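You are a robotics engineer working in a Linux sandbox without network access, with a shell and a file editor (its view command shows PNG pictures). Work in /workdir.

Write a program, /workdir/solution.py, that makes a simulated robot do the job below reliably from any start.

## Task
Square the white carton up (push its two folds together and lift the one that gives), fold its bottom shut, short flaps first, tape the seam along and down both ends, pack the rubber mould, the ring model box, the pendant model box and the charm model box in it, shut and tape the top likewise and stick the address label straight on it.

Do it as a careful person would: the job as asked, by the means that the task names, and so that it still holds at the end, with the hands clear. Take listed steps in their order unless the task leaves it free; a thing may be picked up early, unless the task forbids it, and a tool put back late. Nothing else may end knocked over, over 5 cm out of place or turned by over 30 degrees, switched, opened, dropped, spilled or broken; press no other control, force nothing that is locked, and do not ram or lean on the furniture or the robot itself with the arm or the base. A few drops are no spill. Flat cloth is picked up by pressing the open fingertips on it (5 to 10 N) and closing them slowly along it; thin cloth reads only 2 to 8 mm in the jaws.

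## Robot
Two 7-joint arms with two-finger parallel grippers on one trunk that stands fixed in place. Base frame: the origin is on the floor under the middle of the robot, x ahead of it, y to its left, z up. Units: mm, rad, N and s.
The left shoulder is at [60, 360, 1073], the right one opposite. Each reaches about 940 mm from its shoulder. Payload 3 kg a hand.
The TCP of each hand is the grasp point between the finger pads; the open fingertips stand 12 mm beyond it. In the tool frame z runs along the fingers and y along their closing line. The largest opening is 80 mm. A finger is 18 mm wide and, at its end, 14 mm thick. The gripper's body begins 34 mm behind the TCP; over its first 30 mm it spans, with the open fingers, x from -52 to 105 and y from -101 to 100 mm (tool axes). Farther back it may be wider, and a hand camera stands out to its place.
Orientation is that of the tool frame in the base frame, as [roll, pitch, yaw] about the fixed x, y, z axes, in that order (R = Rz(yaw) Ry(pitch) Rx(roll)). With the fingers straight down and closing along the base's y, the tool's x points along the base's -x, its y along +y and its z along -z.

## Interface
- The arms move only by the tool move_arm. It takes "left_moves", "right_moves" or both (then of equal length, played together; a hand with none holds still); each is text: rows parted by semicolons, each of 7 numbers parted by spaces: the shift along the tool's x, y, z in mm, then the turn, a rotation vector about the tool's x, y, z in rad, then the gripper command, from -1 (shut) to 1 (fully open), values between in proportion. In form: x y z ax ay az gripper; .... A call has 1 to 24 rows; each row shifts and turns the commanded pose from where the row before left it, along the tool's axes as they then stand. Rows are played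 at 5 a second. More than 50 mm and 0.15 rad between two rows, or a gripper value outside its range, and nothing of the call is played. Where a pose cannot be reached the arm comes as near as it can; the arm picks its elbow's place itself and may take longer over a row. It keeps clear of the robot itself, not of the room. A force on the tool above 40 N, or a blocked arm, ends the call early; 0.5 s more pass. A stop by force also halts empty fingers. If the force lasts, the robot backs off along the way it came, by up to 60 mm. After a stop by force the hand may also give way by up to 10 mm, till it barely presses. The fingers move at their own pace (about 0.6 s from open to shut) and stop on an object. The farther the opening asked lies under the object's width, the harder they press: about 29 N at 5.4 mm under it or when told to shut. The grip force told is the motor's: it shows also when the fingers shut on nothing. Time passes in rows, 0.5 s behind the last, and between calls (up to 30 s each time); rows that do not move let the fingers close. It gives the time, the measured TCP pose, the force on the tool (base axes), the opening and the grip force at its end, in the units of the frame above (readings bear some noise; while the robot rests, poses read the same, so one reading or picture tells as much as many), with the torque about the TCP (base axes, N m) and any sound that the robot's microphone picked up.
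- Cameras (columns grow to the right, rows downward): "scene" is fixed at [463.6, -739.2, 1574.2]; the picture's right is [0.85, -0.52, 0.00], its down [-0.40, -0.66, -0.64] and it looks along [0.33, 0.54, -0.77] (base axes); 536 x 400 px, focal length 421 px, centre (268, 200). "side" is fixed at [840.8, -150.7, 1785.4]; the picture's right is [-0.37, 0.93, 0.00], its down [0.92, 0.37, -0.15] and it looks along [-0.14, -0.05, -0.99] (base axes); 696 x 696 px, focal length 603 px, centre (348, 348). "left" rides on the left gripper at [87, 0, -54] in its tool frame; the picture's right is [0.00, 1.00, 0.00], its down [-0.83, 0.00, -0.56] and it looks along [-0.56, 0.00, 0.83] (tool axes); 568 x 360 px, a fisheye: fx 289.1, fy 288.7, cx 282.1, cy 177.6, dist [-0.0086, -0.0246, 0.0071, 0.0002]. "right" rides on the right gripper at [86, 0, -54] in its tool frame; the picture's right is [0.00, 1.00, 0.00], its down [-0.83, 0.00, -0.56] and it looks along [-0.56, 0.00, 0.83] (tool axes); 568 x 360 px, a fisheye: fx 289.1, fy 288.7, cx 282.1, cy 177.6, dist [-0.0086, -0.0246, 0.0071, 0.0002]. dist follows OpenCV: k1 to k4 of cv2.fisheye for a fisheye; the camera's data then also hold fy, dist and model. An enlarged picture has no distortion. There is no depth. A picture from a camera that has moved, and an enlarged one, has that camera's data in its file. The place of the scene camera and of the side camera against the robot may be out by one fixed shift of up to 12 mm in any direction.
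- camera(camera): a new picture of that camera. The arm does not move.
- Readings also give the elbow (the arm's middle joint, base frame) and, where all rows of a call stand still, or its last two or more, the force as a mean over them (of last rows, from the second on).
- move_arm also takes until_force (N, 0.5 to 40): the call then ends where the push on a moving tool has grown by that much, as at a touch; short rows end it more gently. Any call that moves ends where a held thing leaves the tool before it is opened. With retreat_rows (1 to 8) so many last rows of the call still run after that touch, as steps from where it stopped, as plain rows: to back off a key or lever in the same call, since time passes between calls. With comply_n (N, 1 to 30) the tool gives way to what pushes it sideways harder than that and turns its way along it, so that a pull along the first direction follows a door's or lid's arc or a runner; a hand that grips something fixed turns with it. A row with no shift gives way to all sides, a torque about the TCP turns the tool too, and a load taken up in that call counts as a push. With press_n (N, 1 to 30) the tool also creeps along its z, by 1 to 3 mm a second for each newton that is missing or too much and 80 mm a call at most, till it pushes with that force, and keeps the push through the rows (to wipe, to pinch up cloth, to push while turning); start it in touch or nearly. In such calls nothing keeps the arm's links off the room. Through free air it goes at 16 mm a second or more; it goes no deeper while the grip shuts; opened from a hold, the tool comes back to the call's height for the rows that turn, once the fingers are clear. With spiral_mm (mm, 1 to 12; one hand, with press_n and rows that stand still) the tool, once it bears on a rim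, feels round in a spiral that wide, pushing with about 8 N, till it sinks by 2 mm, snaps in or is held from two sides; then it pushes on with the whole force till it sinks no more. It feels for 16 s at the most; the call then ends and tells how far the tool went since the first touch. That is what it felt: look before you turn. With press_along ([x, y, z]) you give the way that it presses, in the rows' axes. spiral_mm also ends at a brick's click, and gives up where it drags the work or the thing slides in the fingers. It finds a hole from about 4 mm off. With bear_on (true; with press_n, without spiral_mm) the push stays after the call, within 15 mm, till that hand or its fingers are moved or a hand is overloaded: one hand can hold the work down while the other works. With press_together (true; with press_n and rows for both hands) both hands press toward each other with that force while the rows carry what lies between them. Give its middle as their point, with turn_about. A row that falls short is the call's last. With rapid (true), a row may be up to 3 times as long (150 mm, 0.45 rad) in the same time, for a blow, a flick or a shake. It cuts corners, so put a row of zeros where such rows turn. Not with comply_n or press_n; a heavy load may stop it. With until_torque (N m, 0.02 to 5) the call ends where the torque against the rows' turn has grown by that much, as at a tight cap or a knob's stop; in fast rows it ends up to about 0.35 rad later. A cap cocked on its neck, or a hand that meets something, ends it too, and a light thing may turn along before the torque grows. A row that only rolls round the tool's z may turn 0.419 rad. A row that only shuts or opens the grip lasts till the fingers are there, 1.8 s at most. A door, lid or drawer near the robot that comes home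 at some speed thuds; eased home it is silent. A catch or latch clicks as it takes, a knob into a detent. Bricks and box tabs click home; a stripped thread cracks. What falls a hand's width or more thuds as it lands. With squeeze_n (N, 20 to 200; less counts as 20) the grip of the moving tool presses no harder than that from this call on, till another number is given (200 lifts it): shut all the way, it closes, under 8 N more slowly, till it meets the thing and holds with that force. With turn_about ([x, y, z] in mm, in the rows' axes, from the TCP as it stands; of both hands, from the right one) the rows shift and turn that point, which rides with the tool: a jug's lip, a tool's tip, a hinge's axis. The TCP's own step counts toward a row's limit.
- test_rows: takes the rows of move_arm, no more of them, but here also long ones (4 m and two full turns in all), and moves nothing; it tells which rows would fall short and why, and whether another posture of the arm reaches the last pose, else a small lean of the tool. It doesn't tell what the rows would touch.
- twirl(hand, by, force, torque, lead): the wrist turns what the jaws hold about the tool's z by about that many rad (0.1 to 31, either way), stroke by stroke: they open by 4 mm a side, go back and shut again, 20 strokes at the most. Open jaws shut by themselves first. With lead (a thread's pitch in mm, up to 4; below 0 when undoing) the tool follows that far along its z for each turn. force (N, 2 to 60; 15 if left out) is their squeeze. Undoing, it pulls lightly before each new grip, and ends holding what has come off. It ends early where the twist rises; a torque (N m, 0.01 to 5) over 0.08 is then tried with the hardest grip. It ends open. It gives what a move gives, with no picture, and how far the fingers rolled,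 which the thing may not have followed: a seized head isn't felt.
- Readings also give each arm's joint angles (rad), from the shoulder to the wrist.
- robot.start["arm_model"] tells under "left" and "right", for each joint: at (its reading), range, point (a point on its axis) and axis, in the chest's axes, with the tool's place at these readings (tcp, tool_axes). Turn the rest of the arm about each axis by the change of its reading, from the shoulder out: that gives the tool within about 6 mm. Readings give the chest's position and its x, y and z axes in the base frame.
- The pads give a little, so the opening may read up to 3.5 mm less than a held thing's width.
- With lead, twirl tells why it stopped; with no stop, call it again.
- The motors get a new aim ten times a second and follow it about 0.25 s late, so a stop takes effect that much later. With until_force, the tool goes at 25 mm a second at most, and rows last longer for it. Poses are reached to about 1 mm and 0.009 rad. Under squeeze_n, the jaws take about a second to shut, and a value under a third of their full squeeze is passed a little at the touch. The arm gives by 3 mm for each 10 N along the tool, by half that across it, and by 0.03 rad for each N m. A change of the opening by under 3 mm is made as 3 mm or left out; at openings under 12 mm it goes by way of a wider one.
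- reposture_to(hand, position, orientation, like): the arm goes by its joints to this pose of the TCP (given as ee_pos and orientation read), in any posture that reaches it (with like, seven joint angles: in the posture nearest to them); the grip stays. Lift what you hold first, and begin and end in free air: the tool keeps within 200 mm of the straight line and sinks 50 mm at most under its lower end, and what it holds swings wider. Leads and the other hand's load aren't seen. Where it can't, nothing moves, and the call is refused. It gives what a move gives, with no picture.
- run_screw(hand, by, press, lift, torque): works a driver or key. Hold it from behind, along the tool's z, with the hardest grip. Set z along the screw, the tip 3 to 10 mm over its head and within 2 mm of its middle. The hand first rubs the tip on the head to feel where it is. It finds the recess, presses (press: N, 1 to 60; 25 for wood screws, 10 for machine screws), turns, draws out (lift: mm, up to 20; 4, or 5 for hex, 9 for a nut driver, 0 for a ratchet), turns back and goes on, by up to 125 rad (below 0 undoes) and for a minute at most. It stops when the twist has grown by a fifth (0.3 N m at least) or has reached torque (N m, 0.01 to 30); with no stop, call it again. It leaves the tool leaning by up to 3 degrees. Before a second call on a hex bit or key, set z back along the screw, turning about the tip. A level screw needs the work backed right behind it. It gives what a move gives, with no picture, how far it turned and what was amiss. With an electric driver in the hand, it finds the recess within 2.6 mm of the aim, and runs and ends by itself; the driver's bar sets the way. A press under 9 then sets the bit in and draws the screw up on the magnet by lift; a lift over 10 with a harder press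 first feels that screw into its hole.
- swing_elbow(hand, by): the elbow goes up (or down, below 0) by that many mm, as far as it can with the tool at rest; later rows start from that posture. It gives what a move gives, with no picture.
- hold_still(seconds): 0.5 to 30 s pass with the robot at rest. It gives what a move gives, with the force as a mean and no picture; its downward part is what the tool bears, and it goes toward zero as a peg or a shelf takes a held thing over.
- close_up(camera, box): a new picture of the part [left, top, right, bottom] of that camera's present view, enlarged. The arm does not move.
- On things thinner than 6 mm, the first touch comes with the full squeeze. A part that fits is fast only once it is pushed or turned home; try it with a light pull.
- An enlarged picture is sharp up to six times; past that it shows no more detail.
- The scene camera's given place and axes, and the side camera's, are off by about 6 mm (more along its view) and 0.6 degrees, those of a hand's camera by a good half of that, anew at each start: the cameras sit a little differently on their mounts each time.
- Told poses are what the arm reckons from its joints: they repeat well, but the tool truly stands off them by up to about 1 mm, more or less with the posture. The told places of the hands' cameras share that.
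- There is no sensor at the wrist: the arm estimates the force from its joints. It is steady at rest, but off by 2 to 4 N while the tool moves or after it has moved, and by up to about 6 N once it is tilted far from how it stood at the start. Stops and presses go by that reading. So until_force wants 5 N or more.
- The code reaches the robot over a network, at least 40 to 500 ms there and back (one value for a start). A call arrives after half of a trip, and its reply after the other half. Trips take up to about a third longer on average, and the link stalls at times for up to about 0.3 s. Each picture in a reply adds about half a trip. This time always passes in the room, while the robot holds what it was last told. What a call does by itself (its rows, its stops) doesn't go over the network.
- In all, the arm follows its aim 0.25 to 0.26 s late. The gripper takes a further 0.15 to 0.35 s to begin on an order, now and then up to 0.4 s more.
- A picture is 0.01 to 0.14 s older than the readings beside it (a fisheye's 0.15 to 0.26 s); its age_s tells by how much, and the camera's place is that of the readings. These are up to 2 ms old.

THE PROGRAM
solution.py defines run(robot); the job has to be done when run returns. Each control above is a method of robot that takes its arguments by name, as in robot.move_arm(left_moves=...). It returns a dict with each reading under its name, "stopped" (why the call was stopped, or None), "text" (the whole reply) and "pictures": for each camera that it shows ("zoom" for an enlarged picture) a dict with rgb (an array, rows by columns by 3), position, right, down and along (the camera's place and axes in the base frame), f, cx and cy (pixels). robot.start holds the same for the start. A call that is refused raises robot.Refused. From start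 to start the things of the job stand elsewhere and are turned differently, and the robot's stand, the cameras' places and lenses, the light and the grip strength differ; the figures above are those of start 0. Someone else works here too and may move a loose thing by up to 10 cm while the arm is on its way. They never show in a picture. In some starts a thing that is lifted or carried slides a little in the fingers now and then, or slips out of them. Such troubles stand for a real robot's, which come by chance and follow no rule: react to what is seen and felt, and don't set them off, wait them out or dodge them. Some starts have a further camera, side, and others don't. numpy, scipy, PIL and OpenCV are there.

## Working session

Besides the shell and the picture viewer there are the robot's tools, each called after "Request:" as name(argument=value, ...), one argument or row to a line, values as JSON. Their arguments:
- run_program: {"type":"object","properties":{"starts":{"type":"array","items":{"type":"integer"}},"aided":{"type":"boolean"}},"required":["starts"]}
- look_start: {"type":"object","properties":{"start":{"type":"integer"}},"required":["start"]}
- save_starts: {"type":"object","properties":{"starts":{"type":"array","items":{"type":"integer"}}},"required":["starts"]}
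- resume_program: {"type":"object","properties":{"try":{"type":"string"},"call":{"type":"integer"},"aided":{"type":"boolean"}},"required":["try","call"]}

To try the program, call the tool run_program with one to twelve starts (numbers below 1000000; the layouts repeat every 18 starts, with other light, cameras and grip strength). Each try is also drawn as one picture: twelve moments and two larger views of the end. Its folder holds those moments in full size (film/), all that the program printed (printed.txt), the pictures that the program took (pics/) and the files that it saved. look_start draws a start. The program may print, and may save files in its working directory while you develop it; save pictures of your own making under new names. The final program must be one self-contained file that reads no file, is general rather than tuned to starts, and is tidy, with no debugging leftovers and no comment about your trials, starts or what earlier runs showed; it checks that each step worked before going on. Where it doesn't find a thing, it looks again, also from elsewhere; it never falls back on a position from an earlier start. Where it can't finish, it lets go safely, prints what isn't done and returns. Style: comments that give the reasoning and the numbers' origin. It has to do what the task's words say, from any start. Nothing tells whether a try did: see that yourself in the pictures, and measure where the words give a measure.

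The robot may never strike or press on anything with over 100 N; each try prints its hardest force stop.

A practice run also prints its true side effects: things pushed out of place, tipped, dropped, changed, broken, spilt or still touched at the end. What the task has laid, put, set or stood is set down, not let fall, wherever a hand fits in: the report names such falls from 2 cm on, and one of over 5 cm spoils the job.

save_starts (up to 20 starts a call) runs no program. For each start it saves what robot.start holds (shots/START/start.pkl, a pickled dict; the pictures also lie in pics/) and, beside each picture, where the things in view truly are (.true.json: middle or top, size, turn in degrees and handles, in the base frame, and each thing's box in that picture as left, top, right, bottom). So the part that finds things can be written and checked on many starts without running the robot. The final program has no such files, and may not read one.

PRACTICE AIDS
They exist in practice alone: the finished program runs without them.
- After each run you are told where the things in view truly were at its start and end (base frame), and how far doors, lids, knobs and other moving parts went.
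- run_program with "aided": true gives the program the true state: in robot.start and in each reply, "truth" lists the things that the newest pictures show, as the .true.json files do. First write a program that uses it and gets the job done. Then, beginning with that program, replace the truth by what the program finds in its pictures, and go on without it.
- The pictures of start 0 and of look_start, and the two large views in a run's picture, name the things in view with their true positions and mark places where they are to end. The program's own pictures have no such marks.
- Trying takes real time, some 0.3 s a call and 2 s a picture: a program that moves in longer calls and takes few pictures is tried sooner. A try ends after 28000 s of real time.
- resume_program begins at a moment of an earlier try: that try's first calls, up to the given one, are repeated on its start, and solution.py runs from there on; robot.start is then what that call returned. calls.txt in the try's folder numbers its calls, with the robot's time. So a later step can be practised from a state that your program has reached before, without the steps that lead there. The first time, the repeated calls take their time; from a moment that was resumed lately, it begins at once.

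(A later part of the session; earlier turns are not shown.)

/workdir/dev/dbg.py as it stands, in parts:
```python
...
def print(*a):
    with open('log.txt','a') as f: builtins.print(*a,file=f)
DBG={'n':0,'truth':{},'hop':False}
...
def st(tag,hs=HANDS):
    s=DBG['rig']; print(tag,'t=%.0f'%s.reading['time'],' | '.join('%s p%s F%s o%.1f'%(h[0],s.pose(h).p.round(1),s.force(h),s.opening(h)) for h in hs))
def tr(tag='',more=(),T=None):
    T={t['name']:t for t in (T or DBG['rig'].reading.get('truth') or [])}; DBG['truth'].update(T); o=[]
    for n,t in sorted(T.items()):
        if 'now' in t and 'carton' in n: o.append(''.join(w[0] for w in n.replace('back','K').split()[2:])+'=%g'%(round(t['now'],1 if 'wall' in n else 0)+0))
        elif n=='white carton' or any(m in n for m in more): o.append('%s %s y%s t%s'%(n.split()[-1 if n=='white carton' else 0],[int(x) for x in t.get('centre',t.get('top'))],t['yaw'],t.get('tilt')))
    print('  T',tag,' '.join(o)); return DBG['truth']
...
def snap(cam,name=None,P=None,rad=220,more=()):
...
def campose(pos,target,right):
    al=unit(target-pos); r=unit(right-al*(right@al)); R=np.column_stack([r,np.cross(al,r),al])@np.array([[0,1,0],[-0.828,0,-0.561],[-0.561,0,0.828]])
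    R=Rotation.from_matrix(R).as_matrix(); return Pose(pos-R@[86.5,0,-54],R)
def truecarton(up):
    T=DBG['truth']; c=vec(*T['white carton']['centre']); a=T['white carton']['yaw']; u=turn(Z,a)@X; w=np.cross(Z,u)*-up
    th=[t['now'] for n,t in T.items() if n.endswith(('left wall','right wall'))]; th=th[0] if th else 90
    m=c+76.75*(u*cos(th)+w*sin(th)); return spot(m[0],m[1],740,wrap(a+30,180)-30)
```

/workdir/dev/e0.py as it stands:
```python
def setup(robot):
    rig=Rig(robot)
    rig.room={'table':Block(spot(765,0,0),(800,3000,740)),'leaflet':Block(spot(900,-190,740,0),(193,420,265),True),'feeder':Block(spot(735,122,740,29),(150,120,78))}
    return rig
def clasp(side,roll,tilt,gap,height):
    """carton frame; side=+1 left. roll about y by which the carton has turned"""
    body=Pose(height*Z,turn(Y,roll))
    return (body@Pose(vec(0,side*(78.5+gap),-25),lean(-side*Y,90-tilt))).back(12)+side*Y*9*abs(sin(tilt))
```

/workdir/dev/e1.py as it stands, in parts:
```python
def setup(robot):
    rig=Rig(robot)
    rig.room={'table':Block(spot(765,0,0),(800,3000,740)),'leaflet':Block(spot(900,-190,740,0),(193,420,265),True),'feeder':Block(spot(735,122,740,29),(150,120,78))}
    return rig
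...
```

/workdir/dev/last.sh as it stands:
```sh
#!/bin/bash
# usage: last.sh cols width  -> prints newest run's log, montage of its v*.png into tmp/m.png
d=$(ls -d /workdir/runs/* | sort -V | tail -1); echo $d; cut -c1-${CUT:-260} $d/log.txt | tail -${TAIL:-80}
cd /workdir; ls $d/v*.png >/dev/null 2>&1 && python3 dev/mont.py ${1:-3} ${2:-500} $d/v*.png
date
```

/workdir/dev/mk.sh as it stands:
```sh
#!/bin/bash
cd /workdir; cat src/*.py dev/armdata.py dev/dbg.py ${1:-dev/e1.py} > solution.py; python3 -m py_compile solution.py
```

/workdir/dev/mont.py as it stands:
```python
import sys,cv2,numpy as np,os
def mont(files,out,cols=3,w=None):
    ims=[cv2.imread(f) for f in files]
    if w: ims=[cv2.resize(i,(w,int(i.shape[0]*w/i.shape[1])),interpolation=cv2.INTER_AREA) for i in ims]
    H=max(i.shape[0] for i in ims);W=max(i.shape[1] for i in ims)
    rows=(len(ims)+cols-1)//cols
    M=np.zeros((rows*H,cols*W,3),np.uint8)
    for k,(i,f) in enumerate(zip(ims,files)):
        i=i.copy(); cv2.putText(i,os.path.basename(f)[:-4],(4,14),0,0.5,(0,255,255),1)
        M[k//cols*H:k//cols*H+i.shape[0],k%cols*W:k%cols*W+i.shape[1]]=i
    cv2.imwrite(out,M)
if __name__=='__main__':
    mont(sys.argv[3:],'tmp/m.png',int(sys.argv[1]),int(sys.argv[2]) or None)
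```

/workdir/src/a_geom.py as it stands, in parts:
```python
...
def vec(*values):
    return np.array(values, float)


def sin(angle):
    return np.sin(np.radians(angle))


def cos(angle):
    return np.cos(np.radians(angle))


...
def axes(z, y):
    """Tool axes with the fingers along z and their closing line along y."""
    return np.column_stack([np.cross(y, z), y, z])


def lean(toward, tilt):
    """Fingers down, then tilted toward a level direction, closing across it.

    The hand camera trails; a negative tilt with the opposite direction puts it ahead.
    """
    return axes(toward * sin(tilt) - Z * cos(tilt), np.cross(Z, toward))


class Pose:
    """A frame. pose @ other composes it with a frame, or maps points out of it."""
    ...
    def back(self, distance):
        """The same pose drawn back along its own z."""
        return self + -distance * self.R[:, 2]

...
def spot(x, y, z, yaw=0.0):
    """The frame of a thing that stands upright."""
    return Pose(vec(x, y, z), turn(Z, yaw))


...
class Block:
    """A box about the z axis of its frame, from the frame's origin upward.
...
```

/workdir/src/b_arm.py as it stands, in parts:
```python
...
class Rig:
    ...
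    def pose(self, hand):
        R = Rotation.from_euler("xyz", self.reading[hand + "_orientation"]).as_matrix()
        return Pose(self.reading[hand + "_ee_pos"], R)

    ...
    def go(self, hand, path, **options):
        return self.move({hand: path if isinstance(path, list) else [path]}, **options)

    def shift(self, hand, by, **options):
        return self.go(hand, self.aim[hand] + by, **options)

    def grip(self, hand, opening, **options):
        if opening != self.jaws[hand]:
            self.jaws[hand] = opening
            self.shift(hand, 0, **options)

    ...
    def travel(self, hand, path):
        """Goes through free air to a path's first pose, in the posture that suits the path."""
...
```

```bash
cd /workdir && CUT=130 dev/last.sh 4 380 | sed 's/carton .*//'
```

```text
/workdir/runs/047_start13
  T  
[ 609.08 -167.05  740.  ] -6.999999999992999
1 0.7625705336419232
-1 0.7578765176194127
in t=427 l p[676.8  90.7 822.4] F[ 0.1 -0.6 -0.1] o36.0
  T v01_in address [719, 113, 815] y-61.0 t0 label [741, 125, 777] y-61.0 t0 
grip t=428 l p[677.1  90.  833.9] F[-3.4  3.1 21.5] o0.8
  T v02_grip address [721, 114, 825] y-61.0 t0 label [742, 125, 777] y-61.0 t0 
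  T v03_grip address [721, 114, 825] y-61.0 t0 label [742, 125, 777] y-61.0 t0 
[ 0.  0. 10.] t=430 l p[678.3  90.6 835.8] F[ 4.2 -0.5  6.2] o0.2
  T v04_up address [722, 114, 826] y-61.0 t0 label [742, 125, 777] y-61.0 t0 
[ 0.  0. 20.] t=433 l p[677.3  90.5 853.3] F[ 1.1 -0.3  0.7] o0.2
  T v05_up address [720, 113, 835] y-61.0 t20 label [742, 125, 777] y-61.0 t0 
[ 0.  0. 40.] t=436 l p[676.8  90.2 892.4] F[ 1.4 -0.6 -1. ] o0.2
  T v06_up address [710, 108, 855] y-61.0 t46 label [742, 125, 777] y-61.0 t0 
[-30.   0.  80.] t=440 l p[650.6  74.9 971.3] F[ 0.1 -2.2 -0.1] o0.2
  T v07_up address [682, 92, 933] y-61.0 t49 label [742, 125, 777] y-61.0 t0 
  T v08_up address [682, 92, 933] y-61.0 t49 label [742, 125, 777] y-61.0 t0 
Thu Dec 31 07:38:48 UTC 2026
```

View /workdir/tmp/m.png

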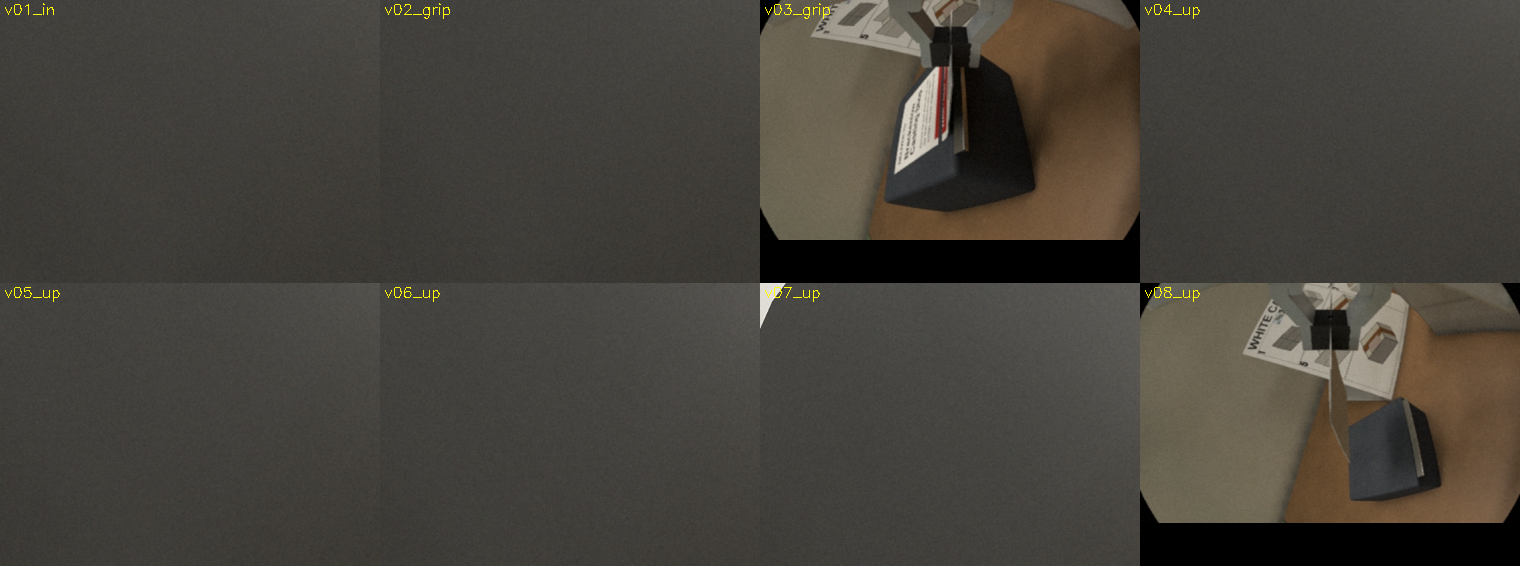

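```bash
cd /workdir && cat dev/e0.py > dev/e1.py && cat >> dev/e1.py <<'EOF'
def run(robot):
  try:
    rig=setup(robot); snap('side'); C=truecarton(-1); rig.room['carton']=Block(C,(217,157,176))
    sg=np.sign(rig.pose('left').R[2,1])
    P=vec(560,-330,1130); T=vec(850,-260,830); rig.travel('right',[campose(P,T,-np.cross(T-P,Z))]); snap('right','leaf',T,130)
    L=C@spot(0,-30,174)
    def hold(a,up,back=0): return L@Pose(vec(-19-back,0,up),axes(X*cos(a)-Z*sin(a),sg*(X*sin(a)+Z*cos(a)))).back(31)
    P=L@vec(0,-260,90); T=L.p+20*Z; rig.travel('right',[campose(P,T,-np.cross(T-P,Z))])
    path=[hold(30,120),hold(30,60),hold(45,4)]
    rig.travel('left',path)
    for a,up,back in((30,65,-18),(30,50,-18),(33,35,-9),(38,20,-3),(45,4,0)):
        rig.go('left',hold(a,up,back),step=5,rest=2); st(up,['left']); snap('right','l%d'%up,T,110,['label'])
    R=lean(Y,0); p=lambda x,z: L@Pose(vec(x,0,z+12),lean(-X,0))
    rig.grip('right',36); rig.travel('right',[p(75,90),p(40,0),p(-50,0)]); rig.go('right',p(42,10)); rig.go('right',p(42,-5),until_force=7); rig.shift('right',-2*Z); st('press'); tr('',['label'])
    rig.grip('left',10); st('open'); tr('',['label'])
    for k in range(4): rig.go('left',rig.aim['left'].back(8),step=3); st(k,['left']); tr('',['label'])
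    snap('left','out',None,110,['label'])
    rig.shift('left',C.R@vec(-100,100,120)); rig.shift('right',100*Z); snap('right','up',None,110,['label'])
  except Exception: print(traceback.format_exc())
EOF
dev/mk.sh; tail -3 runs/047_start13/calls.txt | tr '\n' ';'
```

```text
282 440.3 s camera;283 440.5 s close_up;284 440.7 s camera;
```

Request:
resume_program(
  try="047_start13",
  call=281,
  aided=true,
)

```text
start 13: the program ran to its end; ended at 474 s after 33 calls; force stops 0; side effects: pc label is still touched; picture: runs/048_start13/film.png
truly, at the start (base frame, mm): white carton middle [541.0, -111.0, 742.0], turned -96.0 degrees; rubber mould middle [510.0, 80.0, 750.0], turned 19.0 degrees; white carton inside top [500.0, -107.0, 818.0], turned -96.0 degrees; ring model box middle [417.0, 76.0, 758.0], turned 2.0 degrees; pendant model box middle [506.0, 281.0, 755.0], turned 59.0 degrees; charm model box middle [623.0, 258.0, 755.0], turned -105.0 degrees; address label middle [719.0, 113.0, 815.0], turned -61.0 degrees; white carton left wall middle [544.0, -81.0, 748.0], turned to 2.0 degrees (shut 90.0, open 0.0); white carton back wall middle [526.0, -261.0, 751.0], turned to 178.0 degrees (shut 90.0, open 0.0); white carton front top flap middle [627.0, -120.0, 742.0], turned to 0.0 degrees (shut 90.0, open 0.0); white carton left top flap middle [626.0, -90.0, 748.0], turned to 0.0 degrees (shut 90.0, open 0.0); white carton back top flap middle [612.0, -269.0, 751.0], turned to 0.0 degrees (shut 90.0, open 0.0); white carton front bottom flap middle [456.0, -103.0, 742.0], turned to 0.0 degrees (shut 90.0, open 0.0); white carton left bottom flap middle [462.0, -73.0, 748.0], turned to 0.0 degrees (shut 90.0, open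 0.0); white carton back bottom flap middle [440.0, -252.0, 751.0], turned to 0.0 degrees (shut 90.0, open 0.0); white carton right wall middle [523.0, -291.0, 744.0], turned to 2.0 degrees (shut 90.0, open 0.0)
truly, at the end (base frame, mm): white carton middle [598.0, -243.0, 864.0], turned -7.0 degrees; rubber mould middle [510.0, 80.0, 750.0], turned 19.0 degrees; white carton inside top [607.0, -167.0, 906.0], turned -7.0 degrees; ring model box middle [417.0, 76.0, 758.0], turned 2.0 degrees; pendant model box middle [506.0, 281.0, 755.0], turned 59.0 degrees; charm model box middle [623.0, 258.0, 755.0], turned -105.0 degrees; address label middle [613.0, -198.0, 929.0], turned -97.0 degrees; white carton front bottom flap middle [602.0, -205.0, 912.0], turned to 89.8 degrees (shut 90.0, open 0.0); white carton right bottom flap middle [677.0, -175.0, 908.0], turned to 89.7 degrees (shut 90.0, open 0.0); white carton left bottom flap middle [541.0, -159.0, 908.0], turned to 89.7 degrees (shut 90.0, open 0.0); white carton back bottom flap middle [615.0, -129.0, 912.0], turned to 89.9 degrees (shut 90.0, open 0.0); white carton right wall middle [715.0, -180.0, 864.0], turned to 88.6 degrees (shut 90.0, open 0.0); white carton left wall middle [503.0, -154.0, 864.0], turned to 88.6 degrees (shut 90.0, open 0.0); white carton back wall middle [620.0, -91.0, 864.0], turned to 91.4 degrees (shut 90.0, open 0.0); white carton right top flap middle [715.0, -180.0, 782.0], turned to -0.0 degrees (shut 90.0, open 0.0); white carton left top flap middle [502.0, -153.0, 782.0], turned to -0.9 degrees (shut 90.0, open 0.0)
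truly, parts that move: white carton left wall turns from 90 (shut) to 0 (open) degrees: 2 at the start, 2 to 88.7 on the way, 88.6 at the end; white carton back wall turns from 90 (shut) to 0 (open) degrees: 178 at the start, 91.3 to 178 on the way, 91.4 at the end; white carton front top flap turns from 90 (shut) to 0 (open) degrees: 0 at the start, 0 to 1 on the way, 1 at the end; white carton left top flap turns from 90 (shut) to 0 (open) degrees: 0 at the start, -0.9 to 0 on the way, -0.9 at the end; white carton back top flap turns from 90 (shut) to 0 (open) degrees: 0 at the start, -0.1 to 0 on the way, -0.1 at the end; white carton front bottom flap turns from 90 (shut) to 0 (open) degrees: 0 at the start, 0 to 89.9 on the way, 89.8 at the end; white carton left bottom flap turns from 90 (shut) to 0 (open) degrees: 0 at the start, 0 to 89.7 on the way, 89.7 at the end; white carton back bottom flap turns from 90 (shut) to 0 (open) degrees: 0 at the start, 0 to 90 on the way, 89.9 at the end
```

```bash
cd /workdir && CUT=130 dev/last.sh 4 380 | sed 's/Kbf.*//;s/label .741.*t0//'
```

```text
/workdir/runs/048_start13
  T  carton [598, -243, 864] y-7.0 t90 
  T v01_leaf carton [598, -243, 864] y-7.0 t90 
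65 t=456 l p[ 577.8 -193.4  994.7] F[-0.4 -0.5  1.2] o0.2
  T v02_l65 address [617, -199, 960] y-97.0 t43 carton [598, -243, 864] y-7.0 t90 
50 t=459 l p[ 578.2 -193.2  979.9] F[3.4 2.1 1.6] o0.2
  T v03_l50 address [620, -199, 948] y-97.0 t39 carton [598, -243, 864] y-7.0 t90 
35 t=461 l p[ 570.1 -191.8  966.1] F[2.3 1.9 2.3] o0.2
  T v04_l35 address [616, -198, 941] y-97.0 t29 carton [598, -243, 864] y-7.0 t90 
20 t=463 l p[ 565.7 -191.6  953.5] F[ 0.7 -0.4  3.7] o0.2
  T v05_l20 address [613, -198, 935] y-97.0 t20 carton [598, -243, 864] y-7.0 t90 
4 t=465 l p[ 565.4 -191.8  940.4] F[1.5 2.3 2.1] o0.2
  T v06_l4 address [613, -198, 929] y-97.0 t0 carton [598, -243, 864] y-7.0 t90 
   ! right hand out of reach, approached as far as the arm can row 1 (row 1: the arm would meet the other arm; short by 15.0 mm an
Traceback (most recent call last):
  File "solution.py", line 469, in run
    rig.grip('right',36); rig.travel('right',[p(75,90),p(40,0),p(-50,0)]); rig.go('right',p(42,10)); rig.go('right',p(42,-5),until
                                                                                                     ~~~~~~^^^^^^^^^^^^^^^^^^^^^^^
  File "solution.py", line 313, in go
    return self.move({hand: path if isinstance(path, list) else [path]}, **options)
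           ~~~~~~~~~^^^^^^^^^^^^^^^^^^^^^^^^^^^^^^^^^^^^^^^^^^^^^^^^^^^^^^^^^^^^^^^
  File "solution.py", line 309, in move
    raise Trouble(stop or "the %s arm did not reach its pose" % short[0])
<run_path>.Trouble: the right arm did not reach its pose

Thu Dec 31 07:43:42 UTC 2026
```

View /workdir/tmp/m.png

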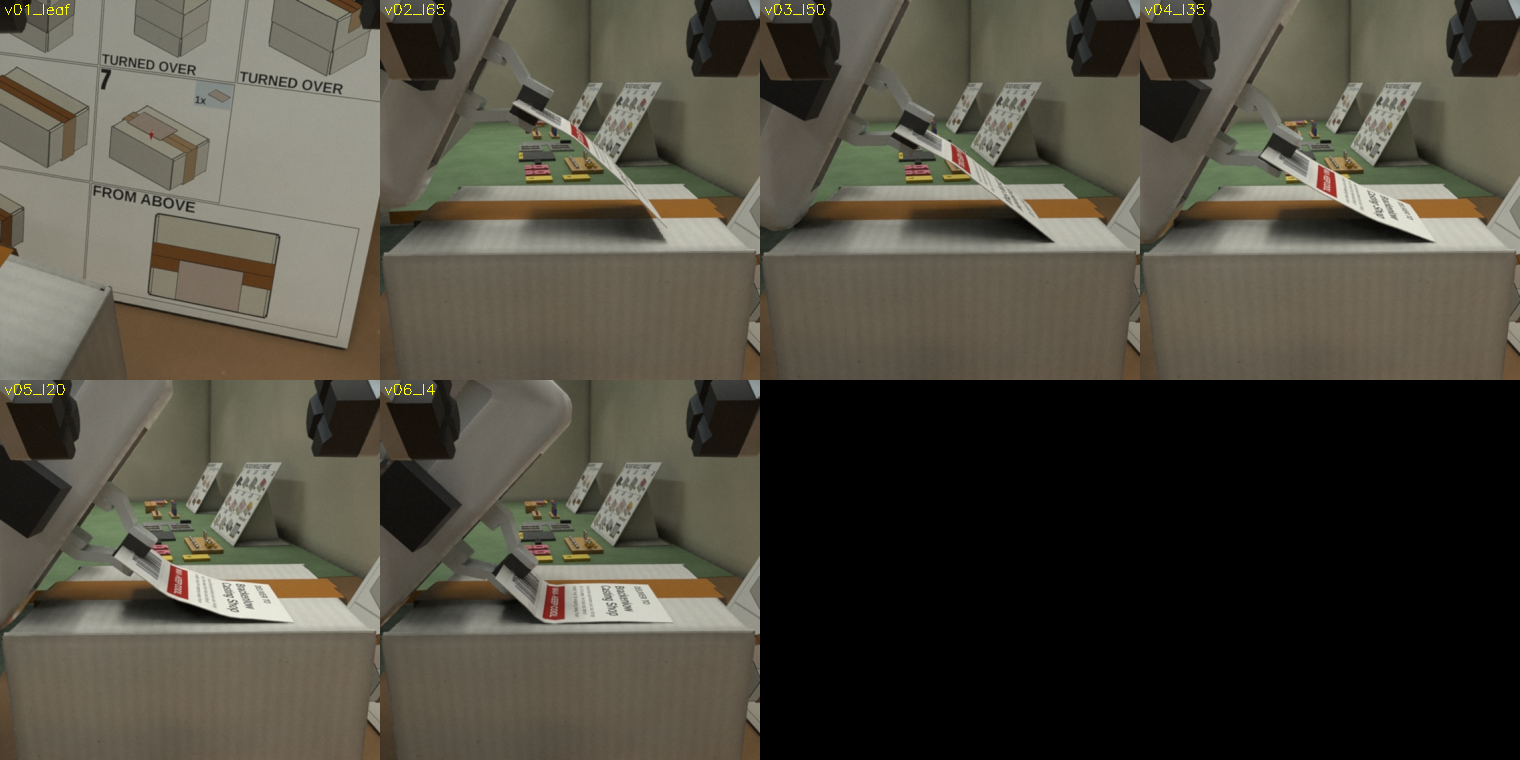

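```bash
cd /workdir && cat dev/e0.py > dev/e1.py && cat >> dev/e1.py <<'EOF'
def run(robot):
  try:
    rig=setup(robot); snap('side'); C=truecarton(-1); rig.room['carton']=Block(C,(217,157,176))
    L=C@spot(0,-30,174); T=L.p+20*Z
    rig.grip('left',10); st('open',['left']); snap('right','open',T,110,['address'])
    for k in range(4): rig.go('left',rig.aim['left'].back(8),step=3); st(k,['left']); snap('right','b%d'%k if k%2 else None,T,110,['address'])
    rig.shift('left',C.R@vec(-60,0,60)); snap('right','up',T,110,['address']); print(DBG['truth']['address label'])
    p=lambda x,z: L@Pose(vec(x,0,z+12),lean(X,0))
    rig.grip('left',36); rig.travel('left',[p(40,90),p(40,0),p(-50,0)]); rig.go('left',p(42,10)); rig.go('left',p(42,-5),until_force=7); rig.shift('left',-2*Z); st('press',['left']); tr('',['address'])
    for k in range(3): rig.shift('left',C.R@vec(-28,0,0),step=6); st('wipe',['left']); snap('right','w%d'%k,T,110,['address'])
    rig.shift('left',100*Z); snap('right','up',T,110,['address']); print(DBG['truth']['address label'])
  except Exception: print(traceback.format_exc())
EOF
dev/mk.sh; tail -12 runs/048_start13/calls.txt | tr '\n' ';'
```

```text
303 463.1 s move_arm;304 463.2 s camera;305 463.4 s close_up;306 465.2 s move_arm;307 465.3 s camera;308 465.5 s close_up;309 466.9 s move_arm;310 468.4 s reposture_to;311 470.1 s reposture_to;312 470.9 s move_arm;313 473.1 s move_arm;314 473.9 s move_arm;
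```

Request:
resume_program(
  try="048_start13",
  call=306,
  aided=true,
)

```text
start 13: the program ran to its end; ended at 477 s after 20 calls; force stops 0; side effects: pc label is still touched; picture: runs/049_start13/film.png
truly, at the start (base frame, mm): white carton middle [541.0, -111.0, 742.0], turned -96.0 degrees; rubber mould middle [510.0, 80.0, 750.0], turned 19.0 degrees; white carton inside top [500.0, -107.0, 818.0], turned -96.0 degrees; ring model box middle [417.0, 76.0, 758.0], turned 2.0 degrees; pendant model box middle [506.0, 281.0, 755.0], turned 59.0 degrees; charm model box middle [623.0, 258.0, 755.0], turned -105.0 degrees; address label middle [719.0, 113.0, 815.0], turned -61.0 degrees; white carton left wall middle [544.0, -81.0, 748.0], turned to 2.0 degrees (shut 90.0, open 0.0); white carton back wall middle [526.0, -261.0, 751.0], turned to 178.0 degrees (shut 90.0, open 0.0); white carton front top flap middle [627.0, -120.0, 742.0], turned to 0.0 degrees (shut 90.0, open 0.0); white carton left top flap middle [626.0, -90.0, 748.0], turned to 0.0 degrees (shut 90.0, open 0.0); white carton back top flap middle [612.0, -269.0, 751.0], turned to 0.0 degrees (shut 90.0, open 0.0); white carton front bottom flap middle [456.0, -103.0, 742.0], turned to 0.0 degrees (shut 90.0, open 0.0); white carton left bottom flap middle [462.0, -73.0, 748.0], turned to 0.0 degrees (shut 90.0, open 0.0); white carton back bottom flap middle [440.0, -252.0, 751.0], turned to 0.0 degrees (shut 90.0, open 0.0); white carton right wall middle [523.0, -291.0, 744.0], turned to 2.0 degrees (shut 90.0, open 0.0)
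truly, at the end (base frame, mm): white carton middle [464.0, -226.0, 864.0], turned -37.0 degrees; rubber mould middle [510.0, 80.0, 750.0], turned 19.0 degrees; ring model box middle [417.0, 76.0, 758.0], turned 2.0 degrees; pendant model box middle [506.0, 281.0, 755.0], turned 59.0 degrees; charm model box middle [623.0, 258.0, 755.0], turned -105.0 degrees; address label middle [497.0, -200.0, 966.0], turned -137.0 degrees; white carton front bottom flap middle [488.0, -195.0, 912.0], turned to 89.8 degrees (shut 90.0, open 0.0); white carton left bottom flap middle [457.0, -124.0, 908.0], turned to 89.7 degrees (shut 90.0, open 0.0); white carton back bottom flap middle [537.0, -136.0, 912.0], turned to 89.9 degrees (shut 90.0, open 0.0); white carton right bottom flap middle [567.0, -206.0, 908.0], turned to 89.7 degrees (shut 90.0, open 0.0); white carton left wall middle [427.0, -101.0, 864.0], turned to 88.6 degrees (shut 90.0, open 0.0); white carton back wall middle [560.0, -105.0, 864.0], turned to 91.4 degrees (shut 90.0, open 0.0); white carton right wall middle [597.0, -230.0, 864.0], turned to 88.6 degrees (shut 90.0, open 0.0); white carton front top flap middle [465.0, -225.0, 778.0], turned to 1.1 degrees (shut 90.0, open 0.0); white carton left top flap middle [427.0, -100.0, 782.0], turned to -0.9 degrees (shut 90.0, open 0.0); white carton back top flap middle [560.0, -105.0, 778.0], turned to -0.1 degrees (shut 90.0, open 0.0)
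truly, parts that move: white carton left wall turns from 90 (shut) to 0 (open) degrees: 2 at the start, 2 to 88.7 on the way, 88.6 at the end; white carton back wall turns from 90 (shut) to 0 (open) degrees: 178 at the start, 91.3 to 178 on the way, 91.4 at the end; white carton front top flap turns from 90 (shut) to 0 (open) degrees: 0 at the start, 0 to 1.1 on the way, 1.1 at the end; white carton left top flap turns from 90 (shut) to 0 (open) degrees: 0 at the start, -0.9 to 0 on the way, -0.9 at the end; white carton back top flap turns from 90 (shut) to 0 (open) degrees: 0 at the start, -0.1 to 0 on the way, -0.1 at the end; white carton front bottom flap turns from 90 (shut) to 0 (open) degrees: 0 at the start, 0 to 89.9 on the way, 89.8 at the end; white carton left bottom flap turns from 90 (shut) to 0 (open) degrees: 0 at the start, 0 to 89.7 on the way, 89.7 at the end; white carton back bottom flap turns from 90 (shut) to 0 (open) degrees: 0 at the start, 0 to 90 on the way, 89.9 at the end
```

```bash
cd /workdir && CUT=230 dev/last.sh 4 380 | sed 's/carton .*//'
```

```text
/workdir/runs/049_start13
  T  
open t=467 l p[ 565.4 -191.4  940.6] F[1.4 2.2 2.1] o10.4
  T v01_open address [611, -198, 927] y-97.0 t1 
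0 t=468 l p[ 559.9 -190.7  946. ] F[2.6 1.3 1.2] o10.4
  T  address [607, -198, 930] y-97.0 t20 
1 t=470 l p[ 553.5 -189.8  951.8] F[ 0.2 -0.4  0.3] o10.4
  T v02_b1 address [599, -199, 932] y-100.0 t23 
2 t=472 l p[ 548.5 -189.2  957.6] F[ 0.6 -1.1  0. ] o10.4
  T  address [592, -200, 935] y-102.0 t27 
3 t=473 l p[ 542.3 -188.9  963. ] F[2.4 0.4 0.6] o10.4
  T v03_b3 address [584, -202, 938] y-105.0 t35 
  T v04_up address [507, -201, 975] y-133.0 t58 
{'name': 'address label', 'centre': [507.0, -201.0, 975.0], 'size': [76.0, 114.0, 0.0], 'yaw': -133.0, 'tilt': 58, 'foot_top_z': [926.0, 1024.0]}
Traceback (most recent call last):
  File "solution.py", line 464, in run
    rig.grip('left',36); rig.travel('left',[p(40,90),p(40,0),p(-50,0)]); rig.go('left',p(42,10)); rig.go('left',p(42,-5),until_force=7); rig.shift('left',-2*Z); st('press',['left']); tr('',['address'])
                         ~~~~~~~~~~^^^^^^^^^^^^^^^^^^^^^^^^^^^^^^^^^^^^
  File "solution.py", line 358, in travel
    raise Trouble("the %s arm cannot reach its work" % hand)
<run_path>.Trouble: the left arm cannot reach its work

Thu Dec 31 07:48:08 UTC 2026
```

View /workdir/tmp/m.png

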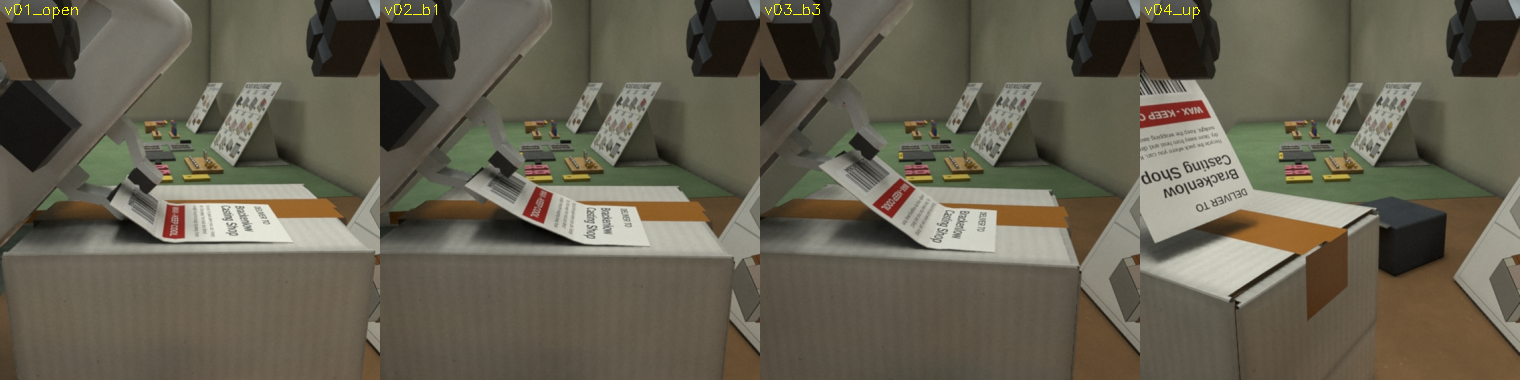

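```bash
cd /workdir && cat dev/e0.py > dev/e1.py && cat >> dev/e1.py <<'EOF'
def run(robot):
  try:
    rig=setup(robot); snap('side'); C=truecarton(-1); rig.room['carton']=Block(C,(217,157,176))
    L=C@spot(0,-30,174); T=L.p+20*Z
    p=lambda x,z,t=30: L@Pose(vec(x,0,z+9*sin(t)),lean(-X,t)).back(12)
    rig.grip('right',30); rig.travel('right',[p(90,90),p(40,0),p(-50,0,0)]); rig.go('right',p(40,10)); rig.go('right',p(40,-5),until_force=7); rig.shift('right',-5*Z); st('press'); tr('',['address'])
    rig.grip('left',10); st('open'); snap('left','open',None,110,['address'])
    for k in range(7): rig.shift('left',C.R@vec(-3 if k<5 else -10,0,1),step=3,rest=2); st(k); snap('left','b%d'%k if k in(2,6) else None,None,110,['address'])
    rig.shift('left',C.R@vec(-60,0,60)); snap('left','up',None,110,['address'])
    P=L@vec(0,270,130); rig.travel('left',[campose(P,T,-np.cross(T-P,Z))])
    rig.shift('right',12*Z); rig.go('right',p(40,8,0)); rig.go('right',p(40,-3,0),step=4)
    for k in range(3): rig.shift('right',C.R@vec(-28,0,0),step=6); st('wipe',['right']); snap('left','w%d'%k,T,110,['address'])
    rig.shift('right',100*Z); snap('left','up',T,110,['address']); print(DBG['truth']['address label'])
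  except Exception: print(traceback.format_exc())
EOF
dev/mk.sh
```

```text
(no output)
```

Request:
resume_program(
  try="048_start13",
  call=306,
  aided=true,
)

```text
start 13: the program ran to its end; ended at 509 s after 46 calls; force stops 0; side effects: none; picture: runs/050_start13/film.png
truly, at the start (base frame, mm): white carton middle [541.0, -111.0, 742.0], turned -96.0 degrees; rubber mould middle [510.0, 80.0, 750.0], turned 19.0 degrees; white carton inside top [500.0, -107.0, 818.0], turned -96.0 degrees; ring model box middle [417.0, 76.0, 758.0], turned 2.0 degrees; pendant model box middle [506.0, 281.0, 755.0], turned 59.0 degrees; charm model box middle [623.0, 258.0, 755.0], turned -105.0 degrees; address label middle [719.0, 113.0, 815.0], turned -61.0 degrees; white carton left wall middle [544.0, -81.0, 748.0], turned to 2.0 degrees (shut 90.0, open 0.0); white carton back wall middle [526.0, -261.0, 751.0], turned to 178.0 degrees (shut 90.0, open 0.0); white carton front top flap middle [627.0, -120.0, 742.0], turned to 0.0 degrees (shut 90.0, open 0.0); white carton left top flap middle [626.0, -90.0, 748.0], turned to 0.0 degrees (shut 90.0, open 0.0); white carton back top flap middle [612.0, -269.0, 751.0], turned to 0.0 degrees (shut 90.0, open 0.0); white carton front bottom flap middle [456.0, -103.0, 742.0], turned to 0.0 degrees (shut 90.0, open 0.0); white carton left bottom flap middle [462.0, -73.0, 748.0], turned to 0.0 degrees (shut 90.0, open 0.0); white carton back bottom flap middle [440.0, -252.0, 751.0], turned to 0.0 degrees (shut 90.0, open 0.0); white carton right wall middle [523.0, -291.0, 744.0], turned to 2.0 degrees (shut 90.0, open 0.0)
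truly, at the end (base frame, mm): white carton middle [515.0, -232.0, 864.0], turned -7.0 degrees; rubber mould middle [510.0, 80.0, 750.0], turned 19.0 degrees; white carton inside top [524.0, -156.0, 906.0], turned -7.0 degrees; ring model box middle [417.0, 76.0, 758.0], turned 2.0 degrees; pendant model box middle [506.0, 281.0, 755.0], turned 59.0 degrees; charm model box middle [623.0, 258.0, 755.0], turned -105.0 degrees; address label middle [525.0, -187.0, 914.0], turned -97.0 degrees; white carton front bottom flap middle [520.0, -195.0, 912.0], turned to 89.9 degrees (shut 90.0, open 0.0); white carton right bottom flap middle [594.0, -164.0, 908.0], turned to 89.7 degrees (shut 90.0, open 0.0); white carton back bottom flap middle [533.0, -118.0, 912.0], turned to 89.9 degrees (shut 90.0, open 0.0); white carton left bottom flap middle [458.0, -149.0, 908.0], turned to 89.7 degrees (shut 90.0, open 0.0); white carton right wall middle [632.0, -169.0, 864.0], turned to 88.6 degrees (shut 90.0, open 0.0); white carton back wall middle [537.0, -80.0, 864.0], turned to 91.4 degrees (shut 90.0, open 0.0); white carton left wall middle [420.0, -143.0, 864.0], turned to 88.6 degrees (shut 90.0, open 0.0); white carton right top flap middle [632.0, -170.0, 782.0], turned to -0.0 degrees (shut 90.0, open 0.0); white carton front top flap middle [515.0, -232.0, 778.0], turned to 0.2 degrees (shut 90.0, open 0.0)
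truly, parts that move: white carton left wall turns from 90 (shut) to 0 (open) degrees: 2 at the start, 2 to 88.7 on the way, 88.6 at the end; white carton back wall turns from 90 (shut) to 0 (open) degrees: 178 at the start, 91.3 to 178 on the way, 91.4 at the end; white carton front top flap turns from 90 (shut) to 0 (open) degrees: 0 at the start, 0 to 1 on the way, 0.2 at the end; white carton left top flap turns from 90 (shut) to 0 (open) degrees: 0 at the start, -0.9 to 0 on the way, -0.9 at the end; white carton back top flap turns from 90 (shut) to 0 (open) degrees: 0 at the start, 0 to 0 on the way, 0 at the end; white carton front bottom flap turns from 90 (shut) to 0 (open) degrees: 0 at the start, 0 to 89.9 on the way, 89.9 at the end; white carton left bottom flap turns from 90 (shut) to 0 (open) degrees: 0 at the start, 0 to 89.7 on the way, 89.7 at the end; white carton back bottom flap turns from 90 (shut) to 0 (open) degrees: 0 at the start, 0 to 90 on the way, 89.9 at the end
```

```bash
cd /workdir && CUT=200 dev/last.sh 4 380 | sed 's/Kbf.*//'
```

```text
/workdir/runs/050_start13
  T  carton [598, -243, 864] y-7.0 t90 
press t=478 l p[ 565.8 -191.1  939.4] F[ 2.8  0.2 -0.7] o0.2 | r p[ 652.1 -202.   930. ] F[-3.7  0.5 11.1] o30.0
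  T  address [613, -198, 928] y-97.0 t0 carton [598, -243, 864] y-7.0 t90 
open t=479 l p[ 565.5 -191.1  940.7] F[2.3 0.5 2.9] o10.4 | r p[ 652.1 -201.9  929.9] F[-3.2  0.8 10.7] o30.0
  T v01_open address [612, -198, 926] y-97.0 t0 carton [597, -243, 864] y-7.0 t90 
0 t=480 l p[ 562.7 -190.9  940.7] F[2.  0.1 1.4] o10.4 | r p[ 652.1 -201.9  929.9] F[-3.2  0.8 10.8] o30.0
  T  address [611, -197, 926] y-97.0 t0 carton [597, -243, 864] y-7.0 t90 
1 t=482 l p[ 559.8 -190.8  942.4] F[3.  0.5 2.2] o10.4 | r p[ 652.1 -201.9  929.8] F[-3.3  0.8 10.9] o30.0
  T  address [611, -197, 925] y-97.0 t0 carton [597, -243, 864] y-7.0 t90 
2 t=484 l p[ 556.6 -190.2  943.2] F[-0.1  0.   2.4] o10.4 | r p[ 652.1 -201.9  929.8] F[-3.2  0.8 10.8] o30.0
  T v02_b2 address [611, -197, 924] y-97.0 t0 carton [597, -243, 864] y-7.0 t90 
3 t=486 l p[ 553.9 -190.   944.2] F[1.5 1.5 3.1] o10.4 | r p[ 652.1 -201.9  929.8] F[-3.2  0.7 10.8] o30.0
  T  address [610, -197, 924] y-97.0 t0 carton [597, -243, 864] y-7.0 t90 
4 t=487 l p[ 550.6 -189.5  945.2] F[1.6 0.5 2. ] o10.4 | r p[ 652.1 -201.9  929.8] F[-3.2  0.7 10.9] o30.0
  T  address [608, -197, 914] y-97.0 t0 carton [597, -243, 864] y-7.0 t90 
5 t=490 l p[ 540.6 -188.2  946. ] F[3.6 1.4 1.7] o10.4 | r p[ 652.1 -201.9  929.8] F[-3.1  0.7 10.8] o30.0
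  T  address [608, -197, 914] y-97.0 t0 carton [597, -243, 864] y-7.0 t90 
6 t=492 l p[ 531.2 -187.2  946.7] F[ 1.8 -0.3  1.8] o10.4 | r p[ 652.1 -201.9  929.8] F[-3.1  0.7 10.8] o30.0
  T v03_b6 address [608, -197, 914] y-97.0 t0 carton [597, -243, 864] y-7.0 t90 
  T v04_up address [608, -197, 914] y-97.0 t0 carton [597, -243, 864] y-7.0 t90 
wipe t=502 r p[ 619.2 -199.3  927.2] F[3.5 0.3 6. ] o30.0
  T v05_w0 address [582, -194, 914] y-97.0 t0 carton [571, -240, 864] y-7.0 t90 
wipe t=504 r p[ 591.7 -196.   927.4] F[2.7 0.3 8.1] o30.0
  T v06_w1 address [554, -191, 914] y-97.0 t0 carton [544, -236, 864] y-7.0 t90 
wipe t=507 r p[ 564.1 -192.2  927.1] F[ 2.  -1.9  7.3] o30.0
  T v07_w2 address [527, -187, 914] y-97.0 t0 carton [516, -233, 864] y-7.0 t90 
  T v08_up address [525, -187, 914] y-97.0 t0 carton [515, -232, 864] y-7.0 t90 
{'name': 'address label', 'centre': [525.0, -187.0, 914.0], 'size': [76.0, 114.0, 0.0], 'yaw': -97.0, 'tilt': 0, 'foot_top_z': [914.0, 915.0]}
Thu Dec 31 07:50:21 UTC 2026
```

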